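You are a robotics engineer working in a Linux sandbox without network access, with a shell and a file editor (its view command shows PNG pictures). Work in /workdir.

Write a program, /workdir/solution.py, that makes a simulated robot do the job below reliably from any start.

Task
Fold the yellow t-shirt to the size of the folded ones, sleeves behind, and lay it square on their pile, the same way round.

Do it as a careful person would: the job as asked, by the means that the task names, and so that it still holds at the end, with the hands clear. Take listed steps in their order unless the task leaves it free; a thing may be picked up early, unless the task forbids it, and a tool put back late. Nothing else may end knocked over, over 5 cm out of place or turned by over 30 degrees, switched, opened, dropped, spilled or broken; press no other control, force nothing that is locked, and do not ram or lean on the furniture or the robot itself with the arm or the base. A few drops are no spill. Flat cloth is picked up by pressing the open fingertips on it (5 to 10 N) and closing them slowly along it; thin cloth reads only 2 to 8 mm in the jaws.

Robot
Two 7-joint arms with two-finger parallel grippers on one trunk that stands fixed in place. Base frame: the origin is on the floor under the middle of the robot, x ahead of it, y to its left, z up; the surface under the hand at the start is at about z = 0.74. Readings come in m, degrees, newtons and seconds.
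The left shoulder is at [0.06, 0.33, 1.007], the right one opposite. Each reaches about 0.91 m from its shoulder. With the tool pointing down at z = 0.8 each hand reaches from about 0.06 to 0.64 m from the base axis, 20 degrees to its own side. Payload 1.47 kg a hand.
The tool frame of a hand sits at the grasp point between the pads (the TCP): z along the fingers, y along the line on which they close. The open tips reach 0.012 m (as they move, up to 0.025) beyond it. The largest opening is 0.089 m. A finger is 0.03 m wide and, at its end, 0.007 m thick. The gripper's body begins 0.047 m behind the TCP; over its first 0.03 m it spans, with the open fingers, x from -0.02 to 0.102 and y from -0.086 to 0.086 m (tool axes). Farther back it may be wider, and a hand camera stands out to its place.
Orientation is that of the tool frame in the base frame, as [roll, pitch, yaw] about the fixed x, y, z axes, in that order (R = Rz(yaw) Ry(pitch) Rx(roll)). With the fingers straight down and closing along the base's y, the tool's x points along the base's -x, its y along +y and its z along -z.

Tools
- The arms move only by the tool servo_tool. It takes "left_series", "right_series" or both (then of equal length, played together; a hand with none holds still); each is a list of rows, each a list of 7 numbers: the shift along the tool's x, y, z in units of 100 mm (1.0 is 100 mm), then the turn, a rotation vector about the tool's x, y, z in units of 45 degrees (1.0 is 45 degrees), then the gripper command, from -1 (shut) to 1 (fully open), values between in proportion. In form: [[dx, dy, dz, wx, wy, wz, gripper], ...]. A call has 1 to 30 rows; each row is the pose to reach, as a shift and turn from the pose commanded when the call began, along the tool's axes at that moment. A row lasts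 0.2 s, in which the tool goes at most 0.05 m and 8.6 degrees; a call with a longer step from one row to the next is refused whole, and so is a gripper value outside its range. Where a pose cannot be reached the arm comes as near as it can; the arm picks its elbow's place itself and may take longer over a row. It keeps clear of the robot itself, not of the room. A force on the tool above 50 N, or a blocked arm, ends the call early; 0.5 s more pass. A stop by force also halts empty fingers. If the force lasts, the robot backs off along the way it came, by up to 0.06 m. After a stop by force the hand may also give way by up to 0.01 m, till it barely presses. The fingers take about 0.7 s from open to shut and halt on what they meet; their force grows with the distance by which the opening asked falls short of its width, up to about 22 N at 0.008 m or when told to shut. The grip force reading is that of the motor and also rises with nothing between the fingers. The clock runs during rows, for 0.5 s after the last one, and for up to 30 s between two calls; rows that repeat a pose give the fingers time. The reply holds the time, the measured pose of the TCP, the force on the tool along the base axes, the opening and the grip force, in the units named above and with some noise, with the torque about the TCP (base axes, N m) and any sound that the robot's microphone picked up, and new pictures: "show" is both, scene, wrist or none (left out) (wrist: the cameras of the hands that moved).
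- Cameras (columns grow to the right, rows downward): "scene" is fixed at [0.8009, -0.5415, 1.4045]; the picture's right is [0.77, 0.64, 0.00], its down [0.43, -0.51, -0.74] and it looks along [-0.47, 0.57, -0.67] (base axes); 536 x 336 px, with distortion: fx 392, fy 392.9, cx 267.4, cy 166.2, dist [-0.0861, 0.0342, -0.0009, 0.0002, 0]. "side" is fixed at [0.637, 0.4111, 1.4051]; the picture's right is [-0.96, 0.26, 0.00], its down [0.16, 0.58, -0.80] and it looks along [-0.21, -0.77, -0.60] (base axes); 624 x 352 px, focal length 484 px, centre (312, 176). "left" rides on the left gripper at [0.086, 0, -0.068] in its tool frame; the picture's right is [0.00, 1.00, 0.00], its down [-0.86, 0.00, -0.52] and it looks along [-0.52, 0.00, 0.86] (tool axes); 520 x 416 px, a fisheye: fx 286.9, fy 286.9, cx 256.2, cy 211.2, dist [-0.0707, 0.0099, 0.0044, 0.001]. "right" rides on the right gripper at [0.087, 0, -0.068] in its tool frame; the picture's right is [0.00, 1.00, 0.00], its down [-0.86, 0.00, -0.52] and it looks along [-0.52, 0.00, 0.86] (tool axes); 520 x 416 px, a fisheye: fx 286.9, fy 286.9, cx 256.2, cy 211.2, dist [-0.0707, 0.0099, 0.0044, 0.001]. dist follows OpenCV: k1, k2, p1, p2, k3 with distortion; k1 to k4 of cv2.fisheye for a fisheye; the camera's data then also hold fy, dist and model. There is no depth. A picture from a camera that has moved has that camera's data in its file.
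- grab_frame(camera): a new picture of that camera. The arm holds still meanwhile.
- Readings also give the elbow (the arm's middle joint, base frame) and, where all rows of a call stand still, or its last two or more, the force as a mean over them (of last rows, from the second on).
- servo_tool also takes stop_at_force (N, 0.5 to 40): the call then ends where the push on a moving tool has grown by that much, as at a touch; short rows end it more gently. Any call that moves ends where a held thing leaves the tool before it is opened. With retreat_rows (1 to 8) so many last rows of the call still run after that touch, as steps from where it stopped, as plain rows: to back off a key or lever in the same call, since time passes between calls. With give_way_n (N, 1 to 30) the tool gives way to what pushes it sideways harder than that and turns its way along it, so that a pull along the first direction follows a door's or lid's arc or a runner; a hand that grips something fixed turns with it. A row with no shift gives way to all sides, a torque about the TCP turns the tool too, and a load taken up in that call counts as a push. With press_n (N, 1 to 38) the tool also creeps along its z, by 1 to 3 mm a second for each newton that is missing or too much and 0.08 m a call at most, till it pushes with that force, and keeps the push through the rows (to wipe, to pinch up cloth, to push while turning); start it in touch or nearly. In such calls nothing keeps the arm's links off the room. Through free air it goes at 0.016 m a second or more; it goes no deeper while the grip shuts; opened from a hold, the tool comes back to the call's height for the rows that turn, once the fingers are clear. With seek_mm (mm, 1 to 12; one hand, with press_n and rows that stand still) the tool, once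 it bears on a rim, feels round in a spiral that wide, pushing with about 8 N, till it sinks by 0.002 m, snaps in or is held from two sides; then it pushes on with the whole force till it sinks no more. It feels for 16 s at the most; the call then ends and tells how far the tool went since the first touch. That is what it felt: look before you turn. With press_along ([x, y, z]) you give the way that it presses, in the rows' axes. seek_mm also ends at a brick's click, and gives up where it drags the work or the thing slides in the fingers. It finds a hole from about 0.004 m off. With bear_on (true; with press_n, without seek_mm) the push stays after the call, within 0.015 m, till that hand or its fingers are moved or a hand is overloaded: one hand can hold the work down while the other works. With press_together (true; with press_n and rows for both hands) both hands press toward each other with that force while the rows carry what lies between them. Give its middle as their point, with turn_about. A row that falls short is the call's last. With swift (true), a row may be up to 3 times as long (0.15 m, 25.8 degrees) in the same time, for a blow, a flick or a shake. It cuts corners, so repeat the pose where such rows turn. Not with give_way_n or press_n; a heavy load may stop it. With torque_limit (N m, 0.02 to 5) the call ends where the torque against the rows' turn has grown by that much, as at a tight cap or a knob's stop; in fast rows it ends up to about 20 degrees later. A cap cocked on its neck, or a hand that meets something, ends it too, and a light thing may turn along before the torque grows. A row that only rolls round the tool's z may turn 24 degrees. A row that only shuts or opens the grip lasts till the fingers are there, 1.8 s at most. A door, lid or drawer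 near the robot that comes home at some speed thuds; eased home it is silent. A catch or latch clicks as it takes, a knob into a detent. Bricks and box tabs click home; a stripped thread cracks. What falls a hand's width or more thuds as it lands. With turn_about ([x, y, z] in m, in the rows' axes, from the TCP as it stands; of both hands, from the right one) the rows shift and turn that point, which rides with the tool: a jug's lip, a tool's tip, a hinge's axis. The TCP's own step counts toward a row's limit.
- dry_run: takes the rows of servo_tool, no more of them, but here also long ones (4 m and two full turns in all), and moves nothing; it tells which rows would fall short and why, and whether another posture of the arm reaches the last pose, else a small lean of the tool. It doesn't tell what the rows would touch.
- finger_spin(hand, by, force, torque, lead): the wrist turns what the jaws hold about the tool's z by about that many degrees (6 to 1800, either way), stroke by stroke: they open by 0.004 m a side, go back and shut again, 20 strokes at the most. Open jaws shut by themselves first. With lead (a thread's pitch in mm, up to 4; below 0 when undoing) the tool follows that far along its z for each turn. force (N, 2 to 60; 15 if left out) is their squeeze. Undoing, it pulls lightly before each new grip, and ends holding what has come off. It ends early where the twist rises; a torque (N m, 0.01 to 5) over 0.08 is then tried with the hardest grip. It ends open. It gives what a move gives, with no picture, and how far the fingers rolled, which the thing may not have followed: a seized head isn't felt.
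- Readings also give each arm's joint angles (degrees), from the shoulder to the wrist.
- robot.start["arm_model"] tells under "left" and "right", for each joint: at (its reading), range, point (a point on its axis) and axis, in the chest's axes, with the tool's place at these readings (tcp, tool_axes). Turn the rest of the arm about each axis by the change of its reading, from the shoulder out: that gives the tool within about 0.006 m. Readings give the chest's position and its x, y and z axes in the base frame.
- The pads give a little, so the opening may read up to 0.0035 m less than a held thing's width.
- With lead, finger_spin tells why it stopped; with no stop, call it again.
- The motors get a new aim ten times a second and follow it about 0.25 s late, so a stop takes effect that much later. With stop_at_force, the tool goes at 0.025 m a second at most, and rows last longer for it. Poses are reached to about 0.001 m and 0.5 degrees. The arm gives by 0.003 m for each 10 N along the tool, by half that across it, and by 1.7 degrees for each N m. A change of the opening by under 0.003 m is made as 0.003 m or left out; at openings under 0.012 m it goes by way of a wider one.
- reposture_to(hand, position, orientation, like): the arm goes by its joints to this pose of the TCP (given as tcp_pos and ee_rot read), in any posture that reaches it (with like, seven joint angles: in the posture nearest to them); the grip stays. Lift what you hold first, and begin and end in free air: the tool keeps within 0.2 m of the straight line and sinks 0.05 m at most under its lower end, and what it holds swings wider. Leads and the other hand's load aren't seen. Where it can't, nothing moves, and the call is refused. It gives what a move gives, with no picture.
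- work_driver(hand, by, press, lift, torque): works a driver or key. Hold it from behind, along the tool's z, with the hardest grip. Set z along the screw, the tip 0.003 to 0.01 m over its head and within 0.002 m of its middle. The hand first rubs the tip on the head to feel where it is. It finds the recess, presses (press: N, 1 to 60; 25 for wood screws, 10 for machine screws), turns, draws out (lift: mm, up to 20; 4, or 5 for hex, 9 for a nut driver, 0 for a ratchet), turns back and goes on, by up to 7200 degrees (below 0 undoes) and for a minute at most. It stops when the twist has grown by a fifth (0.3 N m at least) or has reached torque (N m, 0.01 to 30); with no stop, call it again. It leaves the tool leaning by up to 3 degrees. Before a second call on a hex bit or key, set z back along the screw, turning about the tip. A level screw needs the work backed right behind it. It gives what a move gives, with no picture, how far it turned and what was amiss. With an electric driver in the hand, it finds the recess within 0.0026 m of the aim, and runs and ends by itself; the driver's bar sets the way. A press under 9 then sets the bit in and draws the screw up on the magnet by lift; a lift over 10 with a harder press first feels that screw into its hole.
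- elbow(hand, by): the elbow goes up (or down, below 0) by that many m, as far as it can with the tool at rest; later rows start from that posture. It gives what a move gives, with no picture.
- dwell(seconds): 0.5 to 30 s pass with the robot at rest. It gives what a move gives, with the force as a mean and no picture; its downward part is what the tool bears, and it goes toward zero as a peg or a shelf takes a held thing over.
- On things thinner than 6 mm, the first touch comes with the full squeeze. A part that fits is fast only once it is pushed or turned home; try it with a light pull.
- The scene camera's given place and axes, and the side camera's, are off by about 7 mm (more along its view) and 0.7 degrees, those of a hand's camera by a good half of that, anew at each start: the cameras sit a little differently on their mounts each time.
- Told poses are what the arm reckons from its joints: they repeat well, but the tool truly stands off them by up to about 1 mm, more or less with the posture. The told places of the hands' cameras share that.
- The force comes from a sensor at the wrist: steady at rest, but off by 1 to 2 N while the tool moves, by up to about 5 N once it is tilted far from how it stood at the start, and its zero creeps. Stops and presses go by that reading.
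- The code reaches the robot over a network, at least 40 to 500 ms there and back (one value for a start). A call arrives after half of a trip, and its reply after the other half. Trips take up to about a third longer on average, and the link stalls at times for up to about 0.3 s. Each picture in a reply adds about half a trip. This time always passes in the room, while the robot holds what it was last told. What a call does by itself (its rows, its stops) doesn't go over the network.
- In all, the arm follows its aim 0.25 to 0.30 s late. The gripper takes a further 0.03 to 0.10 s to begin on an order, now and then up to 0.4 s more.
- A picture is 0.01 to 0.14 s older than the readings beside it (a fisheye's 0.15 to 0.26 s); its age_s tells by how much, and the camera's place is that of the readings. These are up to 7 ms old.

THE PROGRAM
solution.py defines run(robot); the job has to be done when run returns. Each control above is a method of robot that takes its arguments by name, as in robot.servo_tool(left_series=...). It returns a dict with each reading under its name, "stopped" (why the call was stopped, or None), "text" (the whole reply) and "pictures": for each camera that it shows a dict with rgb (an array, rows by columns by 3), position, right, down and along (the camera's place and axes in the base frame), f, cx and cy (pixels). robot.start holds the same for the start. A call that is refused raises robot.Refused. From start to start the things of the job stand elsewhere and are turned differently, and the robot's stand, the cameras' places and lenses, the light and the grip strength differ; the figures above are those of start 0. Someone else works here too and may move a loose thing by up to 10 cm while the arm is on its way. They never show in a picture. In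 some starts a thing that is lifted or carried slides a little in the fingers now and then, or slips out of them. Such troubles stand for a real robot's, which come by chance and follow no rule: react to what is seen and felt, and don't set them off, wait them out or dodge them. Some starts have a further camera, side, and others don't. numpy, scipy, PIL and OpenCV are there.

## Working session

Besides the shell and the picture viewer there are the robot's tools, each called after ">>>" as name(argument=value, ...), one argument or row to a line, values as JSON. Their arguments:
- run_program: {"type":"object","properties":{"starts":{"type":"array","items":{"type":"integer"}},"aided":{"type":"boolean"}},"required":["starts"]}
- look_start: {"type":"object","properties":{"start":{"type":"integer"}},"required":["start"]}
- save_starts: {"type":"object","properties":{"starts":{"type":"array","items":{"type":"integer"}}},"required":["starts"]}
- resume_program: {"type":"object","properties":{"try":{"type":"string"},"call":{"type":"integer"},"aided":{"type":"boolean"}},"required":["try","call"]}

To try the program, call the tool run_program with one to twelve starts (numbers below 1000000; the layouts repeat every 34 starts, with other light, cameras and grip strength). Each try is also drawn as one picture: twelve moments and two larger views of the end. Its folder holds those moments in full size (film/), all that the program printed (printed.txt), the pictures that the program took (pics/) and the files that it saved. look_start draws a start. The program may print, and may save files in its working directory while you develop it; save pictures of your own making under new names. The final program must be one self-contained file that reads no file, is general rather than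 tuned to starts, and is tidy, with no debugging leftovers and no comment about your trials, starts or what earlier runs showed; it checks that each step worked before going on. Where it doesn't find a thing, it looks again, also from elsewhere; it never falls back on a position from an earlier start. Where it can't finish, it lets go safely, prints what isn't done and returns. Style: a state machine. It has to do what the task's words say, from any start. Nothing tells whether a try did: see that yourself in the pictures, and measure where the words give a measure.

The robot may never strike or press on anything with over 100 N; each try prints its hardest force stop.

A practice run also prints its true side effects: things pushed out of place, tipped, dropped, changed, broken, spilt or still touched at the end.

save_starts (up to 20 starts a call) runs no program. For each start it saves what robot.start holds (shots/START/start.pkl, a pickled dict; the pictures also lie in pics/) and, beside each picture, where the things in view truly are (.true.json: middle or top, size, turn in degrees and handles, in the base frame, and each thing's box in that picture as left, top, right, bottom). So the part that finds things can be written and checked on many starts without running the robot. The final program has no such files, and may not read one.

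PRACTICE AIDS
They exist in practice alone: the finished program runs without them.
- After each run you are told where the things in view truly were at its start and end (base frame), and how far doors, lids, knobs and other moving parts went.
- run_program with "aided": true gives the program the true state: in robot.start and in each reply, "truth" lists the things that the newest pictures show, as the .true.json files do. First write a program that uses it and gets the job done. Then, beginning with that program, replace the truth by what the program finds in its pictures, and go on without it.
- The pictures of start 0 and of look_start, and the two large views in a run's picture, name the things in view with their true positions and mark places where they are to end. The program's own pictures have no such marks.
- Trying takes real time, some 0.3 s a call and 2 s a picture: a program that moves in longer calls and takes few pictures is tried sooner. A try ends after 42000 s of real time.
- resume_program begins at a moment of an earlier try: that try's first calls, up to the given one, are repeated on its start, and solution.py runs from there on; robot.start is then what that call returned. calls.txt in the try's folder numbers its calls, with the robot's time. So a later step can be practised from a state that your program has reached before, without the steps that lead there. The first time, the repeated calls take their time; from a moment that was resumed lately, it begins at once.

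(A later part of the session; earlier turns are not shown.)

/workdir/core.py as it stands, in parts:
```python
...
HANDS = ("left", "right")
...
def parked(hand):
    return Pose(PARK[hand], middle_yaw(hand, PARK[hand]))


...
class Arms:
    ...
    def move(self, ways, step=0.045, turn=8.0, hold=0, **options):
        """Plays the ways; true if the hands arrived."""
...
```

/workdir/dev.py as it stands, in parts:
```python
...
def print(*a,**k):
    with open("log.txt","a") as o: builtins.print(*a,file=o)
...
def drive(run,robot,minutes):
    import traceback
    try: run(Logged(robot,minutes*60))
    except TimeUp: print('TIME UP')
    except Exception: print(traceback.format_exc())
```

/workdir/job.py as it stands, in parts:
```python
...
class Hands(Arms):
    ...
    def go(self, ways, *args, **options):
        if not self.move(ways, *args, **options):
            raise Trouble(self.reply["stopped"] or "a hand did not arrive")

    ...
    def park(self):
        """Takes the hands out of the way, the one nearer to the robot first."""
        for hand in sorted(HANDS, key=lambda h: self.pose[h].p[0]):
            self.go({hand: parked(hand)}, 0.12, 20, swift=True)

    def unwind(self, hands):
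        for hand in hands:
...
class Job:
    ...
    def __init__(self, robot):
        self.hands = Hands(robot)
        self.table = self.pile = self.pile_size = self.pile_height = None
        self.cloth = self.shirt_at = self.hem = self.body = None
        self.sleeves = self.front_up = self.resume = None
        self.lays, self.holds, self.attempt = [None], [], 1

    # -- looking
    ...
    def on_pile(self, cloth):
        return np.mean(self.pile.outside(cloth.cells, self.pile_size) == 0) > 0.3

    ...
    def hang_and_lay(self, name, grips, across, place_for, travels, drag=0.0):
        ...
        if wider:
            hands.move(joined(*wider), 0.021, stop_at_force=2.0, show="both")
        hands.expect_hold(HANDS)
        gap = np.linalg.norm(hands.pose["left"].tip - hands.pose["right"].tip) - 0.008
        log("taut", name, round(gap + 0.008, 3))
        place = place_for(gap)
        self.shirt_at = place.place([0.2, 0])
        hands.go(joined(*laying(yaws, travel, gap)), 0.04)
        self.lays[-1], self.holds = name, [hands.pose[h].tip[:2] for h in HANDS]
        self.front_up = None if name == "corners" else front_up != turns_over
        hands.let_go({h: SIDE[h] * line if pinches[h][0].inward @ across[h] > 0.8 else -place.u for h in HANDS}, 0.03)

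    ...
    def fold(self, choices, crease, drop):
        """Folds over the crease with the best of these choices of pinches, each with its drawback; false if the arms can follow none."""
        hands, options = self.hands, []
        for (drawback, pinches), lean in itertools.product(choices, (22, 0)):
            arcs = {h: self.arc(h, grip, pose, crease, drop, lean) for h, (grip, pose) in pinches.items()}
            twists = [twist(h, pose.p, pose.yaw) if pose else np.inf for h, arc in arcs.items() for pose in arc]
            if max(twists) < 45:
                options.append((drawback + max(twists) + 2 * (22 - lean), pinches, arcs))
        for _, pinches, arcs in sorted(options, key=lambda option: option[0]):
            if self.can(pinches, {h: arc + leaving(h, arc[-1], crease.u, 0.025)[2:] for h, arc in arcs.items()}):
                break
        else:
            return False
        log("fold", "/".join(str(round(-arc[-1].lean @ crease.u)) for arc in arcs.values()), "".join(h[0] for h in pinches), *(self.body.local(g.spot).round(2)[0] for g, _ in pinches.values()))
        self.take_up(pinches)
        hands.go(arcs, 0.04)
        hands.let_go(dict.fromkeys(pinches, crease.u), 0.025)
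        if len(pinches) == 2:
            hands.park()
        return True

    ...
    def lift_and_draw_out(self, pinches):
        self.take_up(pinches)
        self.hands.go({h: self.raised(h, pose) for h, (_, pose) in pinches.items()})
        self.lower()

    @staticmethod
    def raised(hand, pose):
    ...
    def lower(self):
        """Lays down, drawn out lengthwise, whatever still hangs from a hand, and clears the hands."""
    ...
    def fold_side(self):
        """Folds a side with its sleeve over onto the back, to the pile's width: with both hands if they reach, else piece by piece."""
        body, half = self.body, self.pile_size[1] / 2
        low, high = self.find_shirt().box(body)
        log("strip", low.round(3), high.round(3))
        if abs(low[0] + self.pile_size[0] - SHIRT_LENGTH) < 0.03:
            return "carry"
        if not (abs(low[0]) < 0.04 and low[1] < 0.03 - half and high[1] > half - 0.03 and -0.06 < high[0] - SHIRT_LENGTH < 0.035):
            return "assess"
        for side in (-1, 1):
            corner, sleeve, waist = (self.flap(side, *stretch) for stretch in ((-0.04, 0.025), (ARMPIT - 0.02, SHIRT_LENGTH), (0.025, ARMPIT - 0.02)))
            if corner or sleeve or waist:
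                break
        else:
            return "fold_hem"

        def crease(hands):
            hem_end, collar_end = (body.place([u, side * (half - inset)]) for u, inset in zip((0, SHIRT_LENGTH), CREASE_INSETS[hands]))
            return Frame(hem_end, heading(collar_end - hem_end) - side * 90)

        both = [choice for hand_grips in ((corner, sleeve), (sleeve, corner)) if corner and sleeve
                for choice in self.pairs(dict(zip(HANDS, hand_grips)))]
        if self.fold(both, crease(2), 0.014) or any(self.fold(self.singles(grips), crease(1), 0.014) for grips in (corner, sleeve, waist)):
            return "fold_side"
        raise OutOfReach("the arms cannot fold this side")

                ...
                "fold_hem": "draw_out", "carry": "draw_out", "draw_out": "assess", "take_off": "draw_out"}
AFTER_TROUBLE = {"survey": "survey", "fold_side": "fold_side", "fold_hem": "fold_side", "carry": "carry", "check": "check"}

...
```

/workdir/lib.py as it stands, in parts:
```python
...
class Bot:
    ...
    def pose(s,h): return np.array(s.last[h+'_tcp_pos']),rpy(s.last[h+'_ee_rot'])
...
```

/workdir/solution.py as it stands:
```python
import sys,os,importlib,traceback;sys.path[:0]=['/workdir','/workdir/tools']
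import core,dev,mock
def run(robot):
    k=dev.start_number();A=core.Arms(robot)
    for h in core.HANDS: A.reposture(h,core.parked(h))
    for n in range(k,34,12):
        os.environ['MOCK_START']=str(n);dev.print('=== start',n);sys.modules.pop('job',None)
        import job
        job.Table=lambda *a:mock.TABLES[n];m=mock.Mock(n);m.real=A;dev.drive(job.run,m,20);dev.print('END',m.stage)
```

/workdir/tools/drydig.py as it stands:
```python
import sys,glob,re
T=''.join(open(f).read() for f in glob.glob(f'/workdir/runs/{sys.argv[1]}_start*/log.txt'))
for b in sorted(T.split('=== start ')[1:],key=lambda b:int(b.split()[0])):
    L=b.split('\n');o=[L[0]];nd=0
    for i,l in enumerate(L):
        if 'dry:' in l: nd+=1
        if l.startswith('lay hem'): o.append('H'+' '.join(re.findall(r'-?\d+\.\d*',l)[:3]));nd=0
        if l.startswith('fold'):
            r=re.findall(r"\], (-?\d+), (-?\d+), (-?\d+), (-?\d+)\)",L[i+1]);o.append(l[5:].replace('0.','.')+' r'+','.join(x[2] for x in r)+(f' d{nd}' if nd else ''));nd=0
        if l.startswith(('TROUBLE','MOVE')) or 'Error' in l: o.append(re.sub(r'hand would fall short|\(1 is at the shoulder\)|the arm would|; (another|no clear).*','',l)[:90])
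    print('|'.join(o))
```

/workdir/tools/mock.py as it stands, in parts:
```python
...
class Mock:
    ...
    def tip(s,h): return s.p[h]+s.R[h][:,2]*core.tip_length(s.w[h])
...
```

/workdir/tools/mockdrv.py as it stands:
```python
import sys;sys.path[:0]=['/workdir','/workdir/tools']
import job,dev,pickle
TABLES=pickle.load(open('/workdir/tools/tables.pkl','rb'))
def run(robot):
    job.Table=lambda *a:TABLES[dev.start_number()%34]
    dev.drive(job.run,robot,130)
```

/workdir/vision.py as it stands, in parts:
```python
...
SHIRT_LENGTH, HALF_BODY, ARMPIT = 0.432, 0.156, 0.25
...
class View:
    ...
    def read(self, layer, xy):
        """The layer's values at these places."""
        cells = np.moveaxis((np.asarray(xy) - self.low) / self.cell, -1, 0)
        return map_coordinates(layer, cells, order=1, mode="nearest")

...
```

>>> run_program(
  starts=[0,1,2,3,4,5,6,7,8,9,10,11],
  aided=true,
)

```text
start 0: the program ran to its end; ended at 82 s after 270 calls; force stops 0; side effects: none; picture: runs/021_start0/film.png
truly, at the start (base frame, m): yellow t-shirt middle [0.635, -0.174, 0.766], its own corners (two of the hem, then the upper outer ends) [[0.653, -0.18, 0.741], [0.618, -0.123, 0.741], [0.596, -0.088, 0.745], [0.703, -0.246, 0.741]], the middle of its top edge [0.633, -0.059, 0.741], 24% lying open; folded teal t-shirt middle [0.679, 0.262, 0.792], turned -59.0 degrees
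truly, at the end (base frame, m): yellow t-shirt middle [0.635, -0.174, 0.766], its own corners (two of the hem, then the upper outer ends) [[0.653, -0.18, 0.741], [0.618, -0.123, 0.741], [0.596, -0.088, 0.745], [0.703, -0.246, 0.741]], the middle of its top edge [0.633, -0.059, 0.741], 24% lying open

start 1: the program ran to its end; ended at 89 s after 293 calls; force stops 0; side effects: none; picture: runs/021_start1/film.png
truly, at the start (base frame, m): yellow t-shirt middle [0.471, -0.211, 0.766], its own corners (two of the hem, then the upper outer ends) [[0.488, -0.219, 0.741], [0.459, -0.159, 0.741], [0.441, -0.121, 0.745], [0.53, -0.29, 0.741]], the middle of its top edge [0.481, -0.096, 0.741], 24% lying open; folded teal t-shirt middle [0.505, 0.253, 0.792], turned -72.0 degrees; folded cream t-shirt middle [0.504, 0.252, 0.771], turned -71.0 degrees; folded blue t-shirt middle [0.512, 0.251, 0.75], turned -73.0 degrees; caddy stopper middle [0.43, -0.66, 0.75], turned -90.0 degrees
truly, at the end (base frame, m): yellow t-shirt middle [0.471, -0.211, 0.766], its own corners (two of the hem, then the upper outer ends) [[0.488, -0.219, 0.741], [0.459, -0.159, 0.741], [0.441, -0.121, 0.745], [0.53, -0.29, 0.741]], the middle of its top edge [0.481, -0.096, 0.741], 24% lying open; porcelain jug middle [0.326, -0.737, 0.774], turned -130.0 degrees; caddy stopper middle [0.43, -0.66, 0.75], turned -90.0 degrees

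start 2: the program ran to its end; ended at 116 s after 264 calls; force stops 0; side effects: none; picture: runs/021_start2/film.png
truly, at the start (base frame, m): yellow t-shirt middle [0.647, -0.276, 0.766], its own corners (two of the hem, then the upper outer ends) [[0.665, -0.282, 0.741], [0.628, -0.226, 0.741], [0.605, -0.191, 0.745], [0.716, -0.346, 0.741]], the middle of its top edge [0.641, -0.161, 0.741], 24% lying open; folded teal t-shirt middle [0.554, 0.166, 0.792], turned -68.0 degrees; folded cream t-shirt middle [0.553, 0.161, 0.771], turned -67.0 degrees; folded blue t-shirt middle [0.561, 0.161, 0.75], turned -69.0 degrees
truly, at the end (base frame, m): yellow t-shirt middle [0.647, -0.276, 0.766], its own corners (two of the hem, then the upper outer ends) [[0.665, -0.282, 0.741], [0.628, -0.226, 0.741], [0.605, -0.191, 0.745], [0.716, -0.346, 0.741]], the middle of its top edge [0.641, -0.161, 0.741], 24% lying open

start 3: the program ran to its end; ended at 153 s after 283 calls; force stops 0; side effects: none; picture: runs/021_start3/film.png
truly, at the start (base frame, m): yellow t-shirt middle [0.558, -0.082, 0.766], its own corners (two of the hem, then the upper outer ends) [[0.577, -0.086, 0.741], [0.536, -0.034, 0.741], [0.509, -0.001, 0.745], [0.633, -0.146, 0.741]], the middle of its top edge [0.543, 0.032, 0.741], 24% lying open; folded teal t-shirt middle [0.565, 0.345, 0.792], turned -113.0 degrees; folded cream t-shirt middle [0.562, 0.347, 0.771], turned -112.0 degrees; caddy stopper middle [0.43, -0.56, 0.75], turned -90.0 degrees; folded blue t-shirt middle [0.565, 0.341, 0.75], turned -114.0 degrees
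truly, at the end (base frame, m): yellow t-shirt middle [0.558, -0.082, 0.766], its own corners (two of the hem, then the upper outer ends) [[0.577, -0.086, 0.741], [0.536, -0.034, 0.741], [0.509, -0.001, 0.745], [0.633, -0.146, 0.741]], the middle of its top edge [0.543, 0.032, 0.741], 24% lying open; porcelain jug middle [0.326, -0.637, 0.774], turned -130.0 degrees; caddy stopper middle [0.43, -0.56, 0.75], turned -90.0 degrees; small tea caddy middle [0.32, -0.725, 0.77], turned -90.0 degrees; small tea cup middle [0.435, -0.64, 0.758], turned -90.0 degrees

start 4: the program ran to its end; ended at 107 s after 249 calls; force stops 0; side effects: none; picture: runs/021_start4/film.png
truly, at the start (base frame, m): yellow t-shirt middle [0.656, -0.154, 0.766], its own corners (two of the hem, then the upper outer ends) [[0.673, -0.162, 0.741], [0.641, -0.103, 0.741], [0.62, -0.066, 0.745], [0.72, -0.23, 0.741]], the middle of its top edge [0.659, -0.039, 0.741], 24% lying open; folded teal t-shirt middle [0.563, 0.226, 0.792], turned -111.0 degrees; folded cream t-shirt middle [0.56, 0.226, 0.771], turned -110.0 degrees; folded blue t-shirt middle [0.564, 0.22, 0.75], turned -112.0 degrees
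truly, at the end (base frame, m): yellow t-shirt middle [0.656, -0.154, 0.766], its own corners (two of the hem, then the upper outer ends) [[0.673, -0.162, 0.741], [0.641, -0.103, 0.741], [0.62, -0.066, 0.745], [0.72, -0.23, 0.741]], the middle of its top edge [0.659, -0.039, 0.741], 24% lying open

start 5: the program ran to its end; ended at 57 s after 330 calls; force stops 0; side effects: none; picture: runs/021_start5/film.png
truly, at the start (base frame, m): yellow t-shirt middle [0.615, -0.118, 0.766], its own corners (two of the hem, then the upper outer ends) [[0.631, -0.128, 0.741], [0.608, -0.065, 0.741], [0.593, -0.026, 0.745], [0.667, -0.202, 0.741]], the middle of its top edge [0.635, -0.005, 0.741], 24% lying open; folded teal t-shirt middle [0.48, 0.294, 0.792], turned -81.0 degrees; folded cream t-shirt middle [0.48, 0.299, 0.771], turned -80.0 degrees; folded blue t-shirt middle [0.488, 0.294, 0.75], turned -83.0 degrees
truly, at the end (base frame, m): yellow t-shirt middle [0.615, -0.118, 0.766], its own corners (two of the hem, then the upper outer ends) [[0.631, -0.128, 0.741], [0.608, -0.065, 0.741], [0.593, -0.026, 0.745], [0.667, -0.202, 0.741]], the middle of its top edge [0.635, -0.005, 0.741], 24% lying open; porcelain jug middle [0.376, -0.687, 0.774], turned -130.0 degrees; folded teal t-shirt middle [0.48, 0.294, 0.792], turned -81.0 degrees

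start 6: the program ran to its end; ended at 125 s after 346 calls; force stops 0; side effects: none; picture: runs/021_start6/film.png
truly, at the start (base frame, m): yellow t-shirt middle [0.614, -0.045, 0.766], its own corners (two of the hem, then the upper outer ends) [[0.63, -0.056, 0.741], [0.611, 0.008, 0.741], [0.598, 0.048, 0.745], [0.66, -0.133, 0.741]], the middle of its top edge [0.642, 0.066, 0.741], 24% lying open; folded teal t-shirt middle [0.58, 0.321, 0.792], turned -105.0 degrees; folded cream t-shirt middle [0.577, 0.316, 0.771], turned -104.0 degrees; folded blue t-shirt middle [0.582, 0.311, 0.75], turned -107.0 degrees
truly, at the end (base frame, m): yellow t-shirt middle [0.614, -0.045, 0.766], its own corners (two of the hem, then the upper outer ends) [[0.63, -0.056, 0.741], [0.611, 0.008, 0.741], [0.598, 0.048, 0.745], [0.66, -0.133, 0.741]], the middle of its top edge [0.642, 0.066, 0.741], 24% lying open; porcelain jug middle [0.476, -0.587, 0.774], turned -130.0 degrees

start 7: the program ran to its end; ended at 60 s after 274 calls; force stops 0; side effects: none; picture: runs/021_start7/film.png
truly, at the start (base frame, m): yellow t-shirt middle [0.615, -0.16, 0.766], its own corners (two of the hem, then the upper outer ends) [[0.634, -0.164, 0.741], [0.592, -0.112, 0.741], [0.566, -0.079, 0.745], [0.691, -0.224, 0.741]], the middle of its top edge [0.599, -0.046, 0.741], 24% lying open; folded teal t-shirt middle [0.595, 0.185, 0.792], turned -93.0 degrees; folded cream t-shirt middle [0.594, 0.183, 0.771], turned -92.0 degrees; folded blue t-shirt middle [0.599, 0.175, 0.75], turned -95.0 degrees
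truly, at the end (base frame, m): yellow t-shirt middle [0.615, -0.16, 0.766], its own corners (two of the hem, then the upper outer ends) [[0.634, -0.164, 0.741], [0.592, -0.112, 0.741], [0.566, -0.079, 0.745], [0.691, -0.224, 0.741]], the middle of its top edge [0.599, -0.046, 0.741], 24% lying open; porcelain jug middle [0.376, -0.687, 0.774], turned -130.0 degrees

start 8: the program ran to its end; ended at 114 s after 239 calls; force stops 0; side effects: none; picture: runs/021_start8/film.png
truly, at the start (base frame, m): yellow t-shirt middle [0.475, -0.199, 0.766], its own corners (two of the hem, then the upper outer ends) [[0.494, -0.204, 0.741], [0.453, -0.151, 0.741], [0.427, -0.117, 0.745], [0.55, -0.264, 0.741]], the middle of its top edge [0.461, -0.085, 0.741], 24% lying open; folded teal t-shirt middle [0.485, 0.18, 0.792], turned -106.0 degrees; caddy stopper middle [0.43, -0.71, 0.75], turned -90.0 degrees; folded cream t-shirt middle [0.483, 0.176, 0.771], turned -105.0 degrees; folded blue t-shirt middle [0.487, 0.171, 0.75], turned -108.0 degrees; bamboo tongs middle [0.53, -0.76, 0.748], turned -102.0 degrees; small tea cup middle [0.435, -0.79, 0.758], turned -90.0 degrees; porcelain jug middle [0.326, -0.787, 0.774], turned -130.0 degrees; leaflet middle [0.739, -0.715, 0.873], turned -90.0 degrees
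truly, at the end (base frame, m): yellow t-shirt middle [0.475, -0.199, 0.766], its own corners (two of the hem, then the upper outer ends) [[0.494, -0.204, 0.741], [0.453, -0.151, 0.741], [0.427, -0.117, 0.745], [0.55, -0.264, 0.741]], the middle of its top edge [0.461, -0.085, 0.741], 24% lying open

start 9: the program ran to its end; ended at 123 s after 462 calls; force stops 0; side effects: none; picture: runs/021_start9/film.png
truly, at the start (base frame, m): yellow t-shirt middle [0.611, -0.02, 0.766], its own corners (two of the hem, then the upper outer ends) [[0.63, -0.024, 0.741], [0.588, 0.028, 0.741], [0.562, 0.061, 0.745], [0.687, -0.084, 0.741]], the middle of its top edge [0.595, 0.094, 0.741], 24% lying open; folded teal t-shirt middle [0.566, 0.305, 0.792], turned -105.0 degrees; folded cream t-shirt middle [0.563, 0.3, 0.771], turned -104.0 degrees; folded blue t-shirt middle [0.568, 0.295, 0.75], turned -106.0 degrees
truly, at the end (base frame, m): yellow t-shirt middle [0.611, -0.02, 0.766], its own corners (two of the hem, then the upper outer ends) [[0.63, -0.024, 0.741], [0.588, 0.028, 0.741], [0.562, 0.061, 0.745], [0.687, -0.084, 0.741]], the middle of its top edge [0.595, 0.094, 0.741], 24% lying open; porcelain jug middle [0.476, -0.587, 0.774], turned -130.0 degrees

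start 10: the program ran to its end; ended at 78 s after 157 calls; force stops 0; side effects: none; picture: runs/021_start10/film.png
truly, at the start (base frame, m): yellow t-shirt middle [0.513, -0.234, 0.766], its own corners (two of the hem, then the upper outer ends) [[0.53, -0.242, 0.741], [0.498, -0.183, 0.741], [0.478, -0.146, 0.745], [0.576, -0.31, 0.741]], the middle of its top edge [0.517, -0.119, 0.741], 24% lying open; folded teal t-shirt middle [0.502, 0.267, 0.792], turned -59.0 degrees; folded cream t-shirt middle [0.5, 0.262, 0.771], turned -58.0 degrees; folded blue t-shirt middle [0.509, 0.26, 0.75], turned -61.0 degrees
truly, at the end (base frame, m): yellow t-shirt middle [0.513, -0.234, 0.766], its own corners (two of the hem, then the upper outer ends) [[0.53, -0.242, 0.741], [0.498, -0.183, 0.741], [0.478, -0.146, 0.745], [0.576, -0.31, 0.741]], the middle of its top edge [0.517, -0.119, 0.741], 24% lying open

start 11: the program ran to its end; ended at 59 s after 221 calls; force stops 0; side effects: none; picture: runs/021_start11/film.png
truly, at the start (base frame, m): yellow t-shirt middle [0.549, -0.008, 0.766], its own corners (two of the hem, then the upper outer ends) [[0.563, -0.021, 0.741], [0.555, 0.046, 0.741], [0.549, 0.087, 0.745], [0.581, -0.101, 0.741]], the middle of its top edge [0.594, 0.098, 0.741], 24% lying open; caddy stopper middle [0.43, -0.56, 0.75], turned -90.0 degrees; folded teal t-shirt middle [0.52, 0.418, 0.792], turned -117.0 degrees; folded cream t-shirt middle [0.517, 0.423, 0.771], turned -115.0 degrees; bamboo tongs middle [0.53, -0.61, 0.748], turned -102.0 degrees; folded blue t-shirt middle [0.52, 0.415, 0.75], turned -118.0 degrees; leaflet middle [0.739, -0.565, 0.873], turned -90.0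 degrees; small tea cup middle [0.435, -0.64, 0.758], turned -90.0 degrees; porcelain jug middle [0.326, -0.637, 0.774], turned -130.0 degrees
truly, at the end (base frame, m): yellow t-shirt middle [0.549, -0.008, 0.766], its own corners (two of the hem, then the upper outer ends) [[0.563, -0.021, 0.741], [0.555, 0.046, 0.741], [0.549, 0.087, 0.745], [0.581, -0.101, 0.741]], the middle of its top edge [0.594, 0.098, 0.741], 24% lying open; porcelain jug middle [0.326, -0.637, 0.774], turned -130.0 degrees; caddy stopper middle [0.43, -0.56, 0.75], turned -90.0 degrees; folded teal t-shirt middle [0.52, 0.418, 0.792], turned -117.0 degrees; small tea caddy middle [0.32, -0.725, 0.77], turned -90.0 degrees; small tea cup middle [0.435, -0.64, 0.758], turned -90.0 degrees; folded cream t-shirt middle [0.517, 0.423, 0.771], turned -115.0 degrees
```

```bash
cd /workdir; python3 tools/drydig.py 021 | cut -c1-330
```

```text
0|H0.74 -0.122 200.0|-10/22 lr .02 .31 r0,0 d4|22 r .04 r-8|22 r .31 r0|22/22 lr .03 .03 r-22,14
1|H0.67 -0.17 180.0|3/22 lr .02 .31 r-4,0 d1|22/22 lr .31 .02 r-18,0|22/9 lr .03 .03 r-24,10
2|H0.726 -0.152 200.0|-13/22 lr .02 .31 r0,0 d5|22 r .02 r-10|22 r .31 r0|22/22 lr .03 .03 r-22,12
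3|H0.696 -0.08 180.0|10/22 lr .02 .31 r-2,0 d1|22/21 lr .31 .05 r-10,0 d4|22/22 lr .03 .03 r-20,10
4|H0.716 -0.149 195.0|-8/22 lr .02 .31 r-2,0 d5|22 r .02 r-6|22 r .31 r0|22/22 lr .03 .03 r-22,16
5|H0.692 -0.13 180.0|6/22 lr .02 .31 r-4,0|22/22 lr .3 .02 r-18,0 d1|22/18 lr .03 .03 r-24,10
6|H0.74 -0.066 190.0|3/22 lr .02 .31 r-2,0|21 r .04 r-4 d30|22 r .31 r0|22/22 lr .03 .03 r-22,16
7|H0.676 -0.16 180.0|5/22 lr .02 .31 r-4,0|22/22 lr .31 .02 r-18,0|22/11 lr .03 .03 r-24,10
8|H0.653 -0.2 180.0|17/22 lr .31 .02 r0,0 d1|22/22 lr .31 .02 r-24,0|22/5 lr .03 .03 r-24,10
9|TROUBLE lay_by_sleeves: the arms cannot take the shirt up by these corners|H0.74 -0.066 190.0|3/22 lr .02 .31 r-2,0|21 r .04 r-4 d30|22 r .31 r0|22/22 lr .03 .03 r-22,16
10|H0.676 -0.16 180.0|4/22 lr .02 .31 r-4,0|22/22 lr .31 .02 r-16,0|22/11 lr .03 .03 r-24,10
11|H0.696 -0.09 180.0|9/22 lr .02 .31 r-2,0|22/21 lr .31 .04 r-14,0 d5|22/22 lr .03 .03 r-20,14
12|H0.73 -0.096 190.0|1/22 lr .02 .31 r-4,0|22/22 lr .31 .07 r-26,0 d2|22/22 lr .03 .03 r-22,18
13|H0.716 -0.103 185.0|5/22 lr .02 .31 r-4,0|22/21 lr .31 .04 r-16,0 d3|MOVE left : row 3 (row 3:  meet the other arm; short by 0.009 m and 1.0 degrees|22/22 lr .03 .03 r-24,16
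14|TROUBLE lay_by_sleeves: the arms cannot take the shirt up by these corners|H0.696 -0.09 180.0|9/22 lr .02 .31 r-2,0|22/20 lr .31 .02 r-8,0 d4|22/22 lr .03 .03 r-20,10|MOVE right : row 2, 3 (row 2:  meet the other arm; short by 0.05 m and 4.0 degrees
15|H0.697 -0.083 185.0|6/22 lr .02 .31 r0,0|22/22 lr .3 .04 r-16,0 d6|22/20 lr .03 .03 r-16,14
16|H0.691 -0.176 190.0|-6/22 lr .02 .31 r-2,0 d4|22/22 lr .31 .02 r-40,0|22/16 lr .03 .03 r-22,10
17|H0.696 0.014 190.0|13/22 lr .02 .31 r0,0|22/22 lr .02 .31 r-38,0 d53|22/22 lr .03 .03 r12,20
18|H0.697 0.007 185.0|14/22 lr .02 .31 r0,0 d1|22/22 lr .02 .31 r-40,0 d48|22/22 lr .03 .03 r12,16
19|TROUBLE lay_by_sleeves: the arms cannot take the shirt up by these corners|H0.74 -0.089 195.0|-3/22 lr .02 .31 r-2,0 d3|22 r .04 r-6 d12|22 r .31 r0|22/22 lr .03 .03 r-22,16
20|H0.687 -0.14 180.0|6/22 lr .02 .31 r-4,0|22/22 lr .3 .02 r-20,0 d1|22/15 lr .03 .03 r-24,10
21|H0.696 0.02 180.0|19/22 lr .05 .31 r0,0 d4|22/16 lr .31 .04 r0,0 d4|MOVE left : row 2 (row 2:  meet the other arm; short by 0.012 m and 1.0 degrees|22/22 lr .03 .03 r14,18|MOVE left : row 5 (row 5:  meet the other arm; short by 0.033 m and 0.0 degrees|MOVE right : row 4 (row 4:  meet the robot's body; short by 0.056 m and 4.0
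22|H0.692 -0.13 180.0|6/22 lr .02 .31 r-4,0|22/22 lr .31 .02 r-12,0 d3|22/17 lr .03 .03 r-24,10
23|H0.703 -0.036 190.0|9/22 lr .02 .31 r0,0|22/22 lr .31 .07 r14,0 d38|22/22 lr .03 .03 r14,18
24|H0.74 -0.089 195.0|-3/22 lr .02 .31 r-2,0 d3|22 r .04 r-6 d12|22 r .31 r0|22/22 lr .03 .03 r-22,16
25|H0.741 -0.033 185.0|9/22 lr .02 .31 r-4,0|22/19 lr .31 .02 r14,-8 d29|22/22 lr .03 .03 r-24,16
26|H0.692 -0.212 200.0|-18/22 lr .02 .31 r0,0 d6|22 r .02 r-4|22 r .31 r0|22/22 lr .03 .03 r-26,10 d1
27|H0.739 -0.112 200.0|-10/22 lr .02 .31 r0,0 d3|22 r .04 r-8|22 r .31 r0|22/22 lr .03 .03 r-20,14
28|H0.682 -0.15 180.0|5/22 lr .02 .31 r-4,0|22/22 lr .31 .02 r-16,0|22/13 lr .03 .03 r-24,10
29|H0.688 -0.199 195.0|-11/22 lr .02 .31 r-2,0 d6|22 r .04 r0|22 r .31 r0|22/22 lr .03 .03 r-22,10
30|H0.673 -0.242 200.0|-19/22 lr .02 .31 r0,0 d7|22 r .05 r0|22 r .31 r0|0/0 lr .03 .03 r-26,10 d12
31|H0.653 -0.2 180.0|17/22 lr .31 .02 r0,0 d1|22/22 lr .31 .02 r-24,0|22/3 lr .03 .03 r-24,10
32|H0.667 -0.134 170.0|22/22 lr .31 .02 r0,-14 d5|22/22 lr .31 .07 r0,0 d1|22/22 lr .03 .03 r20,10|MOVE right : row 3, 4, 5, 6 (row 3: joint 2, 7 at its end ; short by 0.004 m and 1.0 degre
33|H0.742 0.01 180.0|14 l .02 r-6 d63|22 l .31 r0|13 r .02 r-6 d84|22 r .31 r0|22/22 lr .03 .02 r22,22
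```

```bash
cd /workdir; python3 - <<'E'
import glob,re
T=''.join(open(f).read() for f in glob.glob('/workdir/runs/021_start*/log.txt'))
B={int(b.split()[0]):b for b in T.split('=== start ')[1:]}
for n in (13,14,21,32):
    L=B[n].split('\n')
    print('-----',n)
    for i,l in enumerate(L):
        if l.startswith('MOVE'):
            for x in L[i-2:i+2]: print('   ',x[:210])
            print()
E
```

```text
----- 13
    pinch {'left': ([0.476, -0.322], 45, 135, -16, 3), 'right': ([0.737, -0.237], 95, -175, 0, 3)}
    #65 [117.4|86] l(0.458,-0.331,0.868) w35.9 F(0.0,0.0,0.0) j(0,0,0) r(0.739,-0.256,0.866) w35.9 F(0.0,0.0,0.0) j(0,0,0) 
    MOVE left hand would fall short: row 3 (row 3: the arm would meet the other arm; short by 0.009 m and 1.0 degrees; another posture of the arm reaches the last pose)
    #66 [118.5|89] l(0.458,-0.331,0.782) w35.9 F(0.0,0.0,0.0) j(0,0,0) r(0.739,-0.256,0.779) w35.9 F(0.0,0.0,0.0) j(0,0,0) 

----- 14
    #82 [146.3|140] l(0.310,0.399,0.854) w6.0 F(0.0,0.0,0.0) j(0,0,0) r(0.292,0.269,0.853) w6.0 F(0.0,0.0,0.0) j(0,0,0) 
    #83 [148.0|143] l(0.265,0.403,0.961) w39.9 F(0.0,0.0,0.0) j(0,0,0) r(0.248,0.274,0.964) w39.9 F(0.0,0.0,0.0) j(0,0,0) 
    MOVE right hand would fall short: row 2, 3 (row 2: the arm would meet the other arm; short by 0.05 m and 4.0 degrees; another posture of the arm reaches the last pose)
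    #84 [150.1|146] r(0.270,-0.500,1.130) w88.8 F(0.0,0.0,0.0) j(0,0,0) 

----- 21
    pinch {'left': ([0.445, -0.165], 90, 180, 0, 3), 'right': ([0.707, -0.116], 90, -180, 0, 3)}
    #70 [116.8|104] l(0.445,-0.184,0.865) w35.9 F(0.0,0.0,0.0) j(0,0,0) r(0.707,-0.135,0.866) w35.9 F(0.0,0.0,0.0) j(0,0,0) 
    MOVE left hand would fall short: row 2 (row 2: the arm would meet the other arm; short by 0.012 m and 1.0 degrees; another posture of the arm reaches the last pose)
    #71 [117.9|106] l(0.445,-0.184,0.779) w35.9 F(0.0,0.0,0.0) j(0,0,0) r(0.707,-0.135,0.779) w35.9 F(0.0,0.0,0.0) j(0,0,0) 

    #96 [163.6|135] l(0.628,0.430,1.048) w6.0 F(0.0,0.0,0.0) j(0,0,0) r(0.573,0.304,1.048) w6.0 F(0.0,0.0,0.0) j(0,0,0) 
    #97 [166.9|137] l(0.396,0.526,0.852) w6.0 F(0.0,0.0,0.0) j(0,0,0) r(0.344,0.402,0.853) w6.0 F(0.0,0.0,0.0) j(0,0,0) 
    MOVE left hand would fall short: row 5 (row 5: the arm would meet the other arm; short by 0.033 m and 0.0 degrees; another posture of the arm reaches the last pose)
    right hand would fall short: row 4, 5 (row 4: the arm would meet the other arm; short by 0.007 m and

    right hand would fall short: row 4, 5 (row 4: the arm would meet the other arm; short by 0.007 m and
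    #98 [168.6|140] l(0.354,0.543,0.963) w39.9 F(0.0,0.0,0.0) j(0,0,0) r(0.302,0.417,0.963) w39.9 F(0.0,0.0,0.0) j(0,0,0) 
    MOVE right hand would fall short: row 4 (row 4: the arm would meet the robot's body; short by 0.056 m and 4.0 degrees; another posture of the arm reaches the last pose)
    #99 [170.9|144] r(0.270,-0.500,1.131) w88.8 F(0.0,0.0,0.0) j(0,0,0) 

----- 32
    #71 [114.7|140] l(0.699,-0.077,0.768) w6.0 F(0.0,0.0,6.6) j(0,0,0) r(0.683,-0.196,0.766) w6.0 F(0.0,0.0,6.4) j(0,0,0) 
    #72 [118.6|143] l(0.345,-0.015,0.788) w6.0 F(0.0,0.0,0.0) j(0,0,0) r(0.324,-0.132,0.787) w6.0 F(0.0,0.0,0.0) j(0,0,0) 
    MOVE right hand would fall short: row 3, 4, 5, 6 (row 3: joint 2, 7 at its end (1 is at the shoulder); short by 0.004 m and 1.0 degrees; another posture of the arm reaches the last pose)
    #73 [120.3|145] l(0.308,-0.008,0.897) w24.9 F(0.0,0.0,0.0) j(0,0,0) r(0.287,-0.126,0.895) w24.9 F(0.0,0.0,0.0) j(0,0,0) 
```

```bash
cd /workdir; python3 - <<'E'
s=open('job.py').read()
def rep(a,b,n=1):
    global s
    assert s.count(a)==n,(a,s.count(a))
    s=s.replace(a,b)
rep('''            self.go({hand: parked(hand)}, 0.12, 20, swift=True)

    def unwind''','''            if not self.move({hand: parked(hand)}, 0.12, 20, swift=True):
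                self.unwind([hand])

    def unwind''')
rep('''        self.lays, self.holds, self.attempt = [None], [], 1
''','''        self.lays, self.holds, self.attempt, self.mishaps = [None], [], 1, 0
''')
rep('''each with its drawback; false if the arms can follow none."""''','''each with its drawback; false if the arms can follow none.
        After two mishaps in a row, only one hand folds."""''')
rep('''            if max(twists) < 45:
''','''            if max(twists) < 45 and (len(pinches) == 1 or self.mishaps < 2):
''')
rep('''        hands.go(arcs, 0.04)
''','''        hands.go(arcs, 0.04)
        self.mishaps = 0
''')
rep('''        self.lays[-1], self.holds = name, [hands.pose[h].tip[:2] for h in HANDS]
''','''        self.lays[-1], self.holds, self.mishaps = name, [hands.pose[h].tip[:2] for h in HANDS], 0
''')
rep('''        self.lower()
        self.hands.unwind(HANDS)
''','''        self.mishaps += 1
        self.lower()
        self.hands.unwind(HANDS)
''')
rep('''        if abs(low[0] + self.pile_size[0] - SHIRT_LENGTH) < 0.03:
''','''        if self.on_pile(self.cloth):
            return "check"
        if abs(low[0] + self.pile_size[0] - SHIRT_LENGTH) < 0.03:
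''')
rep('''"fold_hem": "fold_side", "carry": "carry", "check"''','''"fold_hem": "fold_side", "carry": "fold_side", "check"''')
open('job.py','w').write(s)
E
cat > tools/drv.py <<'E'
import sys;sys.path[:0]=['/workdir','/workdir/tools']
import job,dev
def run(robot):
    job.ATTEMPTS=2
    dev.drive(job.run,robot,175)
E
MOCK_FILE=/workdir/tools/mockdrv.py timeout 550 python3 tools/mock.py 0 5 21 32 33 | tr '\n' ';'; grep -E "^(TROUBLE|Trace|.*Error|ATTEMPT|UNFIN)" /tmp/mock/log.txt | cut -c1-100; cp tools/drv.py solution.py; cp job.py old/job_022.py
```

```text
0 placed 169;5 placed 179;21 placed 182;32 placed 161;33 placed 182;
```

>>> run_program(
  starts=[170,175,178,183,184,186,187,191,195,200,202,203],
  aided=true,
)

```text
start 170: the program ran to its end; ended at 288 s after 126 calls; force stops 0; side effects: none; picture: runs/022_start170/film.png
truly, at the start (base frame, m): yellow t-shirt middle [0.635, -0.174, 0.766], its own corners (two of the hem, then the upper outer ends) [[0.653, -0.18, 0.741], [0.618, -0.123, 0.741], [0.596, -0.088, 0.745], [0.703, -0.246, 0.741]], the middle of its top edge [0.633, -0.059, 0.741], 24% lying open; folded teal t-shirt middle [0.679, 0.262, 0.792], turned -59.0 degrees; folded cream t-shirt middle [0.677, 0.257, 0.771], turned -58.0 degrees; folded blue t-shirt middle [0.685, 0.255, 0.75], turned -61.0 degrees
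truly, at the end (base frame, m): yellow t-shirt middle [0.667, 0.248, 0.818], its own corners (two of the hem, then the upper outer ends) [[0.737, 0.351, 0.806], [0.759, 0.294, 0.811], [0.631, 0.29, 0.812], [0.743, 0.222, 0.82]], the middle of its top edge [0.772, 0.3, 0.805], 25% lying open

start 175: the program ran to its end; ended at 258 s after 106 calls; force stops 0; side effects: none; picture: runs/022_start175/film.png
truly, at the start (base frame, m): yellow t-shirt middle [0.615, -0.118, 0.766], its own corners (two of the hem, then the upper outer ends) [[0.631, -0.128, 0.741], [0.608, -0.065, 0.741], [0.593, -0.026, 0.745], [0.667, -0.202, 0.741]], the middle of its top edge [0.635, -0.005, 0.741], 24% lying open; folded teal t-shirt middle [0.48, 0.294, 0.792], turned -81.0 degrees; folded cream t-shirt middle [0.48, 0.299, 0.771], turned -80.0 degrees; folded blue t-shirt middle [0.488, 0.294, 0.75], turned -83.0 degrees; caddy stopper middle [0.48, -0.61, 0.75], turned -90.0 degrees
truly, at the end (base frame, m): yellow t-shirt middle [0.478, 0.288, 0.816], its own corners (two of the hem, then the upper outer ends) [[0.559, 0.362, 0.81], [0.574, 0.263, 0.808], [0.504, 0.249, 0.811], [0.522, 0.265, 0.824]], the middle of its top edge [0.594, 0.297, 0.802], 28% lying open; porcelain jug middle [0.376, -0.687, 0.774], turned -130.0 degrees; caddy stopper middle [0.48, -0.61, 0.75], turned -90.0 degrees; folded teal t-shirt middle [0.48, 0.294, 0.792], turned -81.0 degrees

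start 178: the program ran to its end; ended at 259 s after 101 calls; force stops 0; side effects: none; picture: runs/022_start178/film.png
truly, at the start (base frame, m): yellow t-shirt middle [0.475, -0.199, 0.766], its own corners (two of the hem, then the upper outer ends) [[0.494, -0.204, 0.741], [0.453, -0.151, 0.741], [0.427, -0.117, 0.745], [0.55, -0.264, 0.741]], the middle of its top edge [0.461, -0.085, 0.741], 24% lying open; folded teal t-shirt middle [0.485, 0.18, 0.792], turned -106.0 degrees; folded cream t-shirt middle [0.483, 0.176, 0.771], turned -105.0 degrees; folded blue t-shirt middle [0.487, 0.171, 0.75], turned -108.0 degrees; caddy stopper middle [0.43, -0.71, 0.75], turned -90.0 degrees
truly, at the end (base frame, m): yellow t-shirt middle [0.477, 0.182, 0.82], its own corners (two of the hem, then the upper outer ends) [[0.567, 0.185, 0.807], [0.548, 0.148, 0.807], [0.486, 0.149, 0.831], [0.524, 0.124, 0.834]], the middle of its top edge [0.587, 0.155, 0.804], 25% lying open

start 183: the program ran to its end; ended at 264 s after 106 calls; force stops 0; side effects: none; picture: runs/022_start183/film.png
truly, at the start (base frame, m): yellow t-shirt middle [0.566, -0.034, 0.766], its own corners (two of the hem, then the upper outer ends) [[0.585, -0.035, 0.741], [0.535, 0.01, 0.741], [0.503, 0.037, 0.745], [0.651, -0.084, 0.741]], the middle of its top edge [0.531, 0.075, 0.741], 24% lying open; folded teal t-shirt middle [0.665, 0.324, 0.792], turned -94.0 degrees; folded cream t-shirt middle [0.663, 0.322, 0.771], turned -93.0 degrees; folded blue t-shirt middle [0.669, 0.314, 0.75], turned -96.0 degrees
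truly, at the end (base frame, m): yellow t-shirt middle [0.659, 0.329, 0.819], its own corners (two of the hem, then the upper outer ends) [[0.76, 0.369, 0.811], [0.733, 0.319, 0.817], [0.658, 0.321, 0.809], [0.672, 0.298, 0.833]], the middle of its top edge [0.773, 0.313, 0.809], 25% lying open; porcelain jug middle [0.426, -0.637, 0.774], turned -130.0 degrees

start 184: the program ran to its end; ended at 260 s after 105 calls; force stops 0; side effects: none; picture: runs/022_start184/film.png
truly, at the start (base frame, m): yellow t-shirt middle [0.458, -0.028, 0.766], its own corners (two of the hem, then the upper outer ends) [[0.474, -0.038, 0.741], [0.452, 0.025, 0.741], [0.438, 0.065, 0.745], [0.508, -0.113, 0.741]], the middle of its top edge [0.481, 0.084, 0.741], 24% lying open; folded teal t-shirt middle [0.405, 0.321, 0.792], turned -96.0 degrees; folded cream t-shirt middle [0.404, 0.317, 0.771], turned -95.0 degrees; folded blue t-shirt middle [0.409, 0.309, 0.75], turned -98.0 degrees
truly, at the end (base frame, m): yellow t-shirt middle [0.395, 0.326, 0.816], its own corners (two of the hem, then the upper outer ends) [[0.506, 0.362, 0.809], [0.488, 0.294, 0.812], [0.428, 0.302, 0.81], [0.43, 0.362, 0.814]], the middle of its top edge [0.508, 0.3, 0.804], 26% lying open; porcelain jug middle [0.326, -0.637, 0.774], turned -130.0 degrees; folded teal t-shirt middle [0.405, 0.321, 0.792], turned -96.0 degrees; caddy stopper middle [0.43, -0.56, 0.75], turned -90.0 degrees; folded cream t-shirt middle [0.404, 0.317, 0.771], turned -95.0 degrees; small tea caddy middle [0.32, -0.725, 0.77], turned -90.0 degrees; small tea cup middle [0.435, -0.64, 0.758], turned -90.0 degrees; folded blue t-shirt middle [0.409, 0.309, 0.75], turned -98.0 degrees

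start 186: the program ran to its end; ended at 222 s after 99 calls; force stops 0; side effects: none; picture: runs/022_start186/film.png
truly, at the start (base frame, m): yellow t-shirt middle [0.626, -0.198, 0.766], its own corners (two of the hem, then the upper outer ends) [[0.644, -0.204, 0.741], [0.608, -0.148, 0.741], [0.584, -0.113, 0.745], [0.695, -0.268, 0.741]], the middle of its top edge [0.621, -0.083, 0.741], 24% lying open; folded teal t-shirt middle [0.526, 0.178, 0.792], turned -83.0 degrees; folded cream t-shirt middle [0.527, 0.183, 0.771], turned -82.0 degrees; folded blue t-shirt middle [0.534, 0.177, 0.75], turned -85.0 degrees; caddy stopper middle [0.48, -0.66, 0.75], turned -90.0 degrees
truly, at the end (base frame, m): yellow t-shirt middle [0.504, 0.175, 0.816], its own corners (two of the hem, then the upper outer ends) [[0.61, 0.235, 0.809], [0.615, 0.178, 0.809], [0.461, 0.226, 0.811], [0.53, 0.166, 0.815]], the middle of its top edge [0.619, 0.181, 0.814], 25% lying open; porcelain jug middle [0.376, -0.737, 0.774], turned -130.0 degrees

start 187: the program ran to its end; ended at 247 s after 140 calls; force stops 0; side effects: none; picture: runs/022_start187/film.png
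truly, at the start (base frame, m): yellow t-shirt middle [0.479, 0.076, 0.766], its own corners (two of the hem, then the upper outer ends) [[0.497, 0.068, 0.741], [0.466, 0.127, 0.741], [0.445, 0.164, 0.745], [0.542, -0.001, 0.741]], the middle of its top edge [0.484, 0.19, 0.741], 24% lying open; folded teal t-shirt middle [0.518, 0.372, 0.792], turned -88.0 degrees; folded cream t-shirt middle [0.519, 0.374, 0.771], turned -86.0 degrees; folded blue t-shirt middle [0.525, 0.367, 0.75], turned -89.0 degrees; caddy stopper middle [0.43, -0.46, 0.75], turned -90.0 degrees
truly, at the end (base frame, m): yellow t-shirt middle [0.498, 0.376, 0.817], its own corners (two of the hem, then the upper outer ends) [[0.606, 0.422, 0.809], [0.601, 0.353, 0.811], [0.538, 0.347, 0.821], [0.524, 0.394, 0.817]], the middle of its top edge [0.605, 0.373, 0.807], 25% lying open; porcelain jug middle [0.326, -0.537, 0.774], turned -130.0 degrees; small tea caddy middle [0.32, -0.625, 0.77], turned -90.0 degrees; small tea cup middle [0.435, -0.54, 0.758], turned -90.0 degrees; caddy stopper middle [0.43, -0.46, 0.75], turned -90.0 degrees; small tea cup middle [0.42, -0.625, 0.758], turned -90.0 degrees; folded teal t-shirt middle [0.517, 0.372, 0.792], turned -88.0 degrees

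start 191: the program ran to its end; ended at 269 s after 108 calls; force stops 0; side effects: none; picture: runs/022_start191/film.png
truly, at the start (base frame, m): yellow t-shirt middle [0.497, 0.112, 0.766], its own corners (two of the hem, then the upper outer ends) [[0.515, 0.106, 0.741], [0.479, 0.163, 0.741], [0.456, 0.198, 0.745], [0.565, 0.041, 0.741]], the middle of its top edge [0.493, 0.227, 0.741], 24% lying open; folded teal t-shirt middle [0.472, 0.423, 0.792], turned -112.0 degrees; folded cream t-shirt middle [0.469, 0.424, 0.771], turned -111.0 degrees; folded blue t-shirt middle [0.472, 0.419, 0.75], turned -113.0 degrees; caddy stopper middle [0.43, -0.46, 0.75], turned -90.0 degrees
truly, at the end (base frame, m): yellow t-shirt middle [0.46, 0.432, 0.817], its own corners (two of the hem, then the upper outer ends) [[0.567, 0.434, 0.807], [0.532, 0.352, 0.81], [0.473, 0.401, 0.814], [0.497, 0.461, 0.811]], the middle of its top edge [0.565, 0.391, 0.804], 26% lying open; porcelain jug middle [0.326, -0.537, 0.774], turned -130.0 degrees; small tea caddy middle [0.32, -0.625, 0.77], turned -90.0 degrees; folded teal t-shirt middle [0.472, 0.423, 0.792], turned -112.0 degrees; small tea cup middle [0.435, -0.54, 0.758], turned -90.0 degrees; folded cream t-shirt middle [0.469, 0.424, 0.771], turned -111.0 degrees; caddy stopper middle [0.43, -0.46, 0.75], turned -90.0 degrees; small tea cup middle [0.42, -0.625, 0.758], turned -90.0 degrees; folded blue t-shirt middle [0.472, 0.419, 0.75], turned -113.0 degrees

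start 195: the program ran to its end; ended at 244 s after 107 calls; force stops 0; side effects: none; picture: runs/022_start195/film.png
truly, at the start (base frame, m): yellow t-shirt middle [0.612, -0.017, 0.766], its own corners (two of the hem, then the upper outer ends) [[0.63, -0.022, 0.741], [0.593, 0.033, 0.741], [0.569, 0.068, 0.745], [0.683, -0.086, 0.741]], the middle of its top edge [0.604, 0.098, 0.741], 24% lying open; folded teal t-shirt middle [0.612, 0.379, 0.792], turned -112.0 degrees; folded cream t-shirt middle [0.609, 0.38, 0.771], turned -111.0 degrees; folded blue t-shirt middle [0.612, 0.375, 0.75], turned -114.0 degrees
truly, at the end (base frame, m): yellow t-shirt middle [0.598, 0.385, 0.817], its own corners (two of the hem, then the upper outer ends) [[0.714, 0.418, 0.81], [0.668, 0.338, 0.81], [0.64, 0.39, 0.809], [0.626, 0.38, 0.829]], the middle of its top edge [0.707, 0.333, 0.804], 28% lying open; porcelain jug middle [0.476, -0.587, 0.774], turned -130.0 degrees

start 200: the program ran to its end; ended at 297 s after 125 calls; force stops 0; side effects: none; picture: runs/022_start200/film.png
truly, at the start (base frame, m): yellow t-shirt middle [0.655, -0.3, 0.766], its own corners (two of the hem, then the upper outer ends) [[0.672, -0.308, 0.741], [0.645, -0.247, 0.741], [0.627, -0.209, 0.745], [0.713, -0.38, 0.741]], the middle of its top edge [0.667, -0.185, 0.741], 24% lying open; folded teal t-shirt middle [0.519, 0.107, 0.792], turned -114.0 degrees; folded cream t-shirt middle [0.516, 0.109, 0.771], turned -112.0 degrees; folded blue t-shirt middle [0.519, 0.104, 0.75], turned -115.0 degrees; caddy stopper middle [0.53, -0.76, 0.75], turned -90.0 degrees
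truly, at the end (base frame, m): yellow t-shirt middle [0.506, 0.116, 0.816], its own corners (two of the hem, then the upper outer ends) [[0.618, 0.109, 0.815], [0.572, 0.043, 0.805], [0.519, 0.172, 0.811], [0.502, 0.064, 0.817]], the middle of its top edge [0.609, 0.072, 0.812], 26% lying open

start 202: the program ran to its end; ended at 400 s after 151 calls; force stops 0; side effects: wash tee is still touched; picture: runs/022_start202/film.png
truly, at the start (base frame, m): yellow t-shirt middle [0.611, 0.149, 0.766], its own corners (two of the hem, then the upper outer ends) [[0.626, 0.137, 0.741], [0.611, 0.202, 0.741], [0.6, 0.243, 0.745], [0.653, 0.059, 0.741]], the middle of its top edge [0.644, 0.259, 0.741], 24% lying open; caddy stopper middle [0.48, -0.41, 0.75], turned -90.0 degrees; folded teal t-shirt middle [0.586, 0.507, 0.792], turned -62.0 degrees; folded cream t-shirt middle [0.584, 0.502, 0.771], turned -60.0 degrees
truly, at the end (base frame, m): yellow t-shirt middle [0.265, 0.075, 0.954], its own corners (two of the hem, then the upper outer ends) [[0.269, -0.045, 1.189], [0.267, 0.192, 1.188], [0.336, 0.19, 0.829], [0.282, -0.084, 0.831]], the middle of its top edge [0.259, 0.067, 0.752], 14% lying open
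Attempt 1: it is off the pile's edges.

start 203: the program ran to its end; ended at 417 s after 153 calls; force stops 1, the hardest at 52 N; side effects: none; picture: runs/022_start203/film.png
truly, at the start (base frame, m): yellow t-shirt middle [0.55, 0.085, 0.766], its own corners (two of the hem, then the upper outer ends) [[0.564, 0.072, 0.741], [0.556, 0.138, 0.741], [0.55, 0.18, 0.745], [0.581, -0.008, 0.741]], the middle of its top edge [0.596, 0.191, 0.741], 24% lying open; folded teal t-shirt middle [0.668, 0.39, 0.792], turned -91.0 degrees
truly, at the end (base frame, m): yellow t-shirt middle [0.648, 0.384, 0.82], its own corners (two of the hem, then the upper outer ends) [[0.757, 0.41, 0.818], [0.749, 0.358, 0.811], [0.647, 0.387, 0.807], [0.699, 0.349, 0.837]], the middle of its top edge [0.752, 0.378, 0.817], 24% lying open; folded teal t-shirt middle [0.668, 0.39, 0.792], turned -91.0 degrees; folded cream t-shirt middle [0.668, 0.39, 0.771], turned -90.0 degrees; folded blue t-shirt middle [0.673, 0.382, 0.75], turned -93.0 degrees
```

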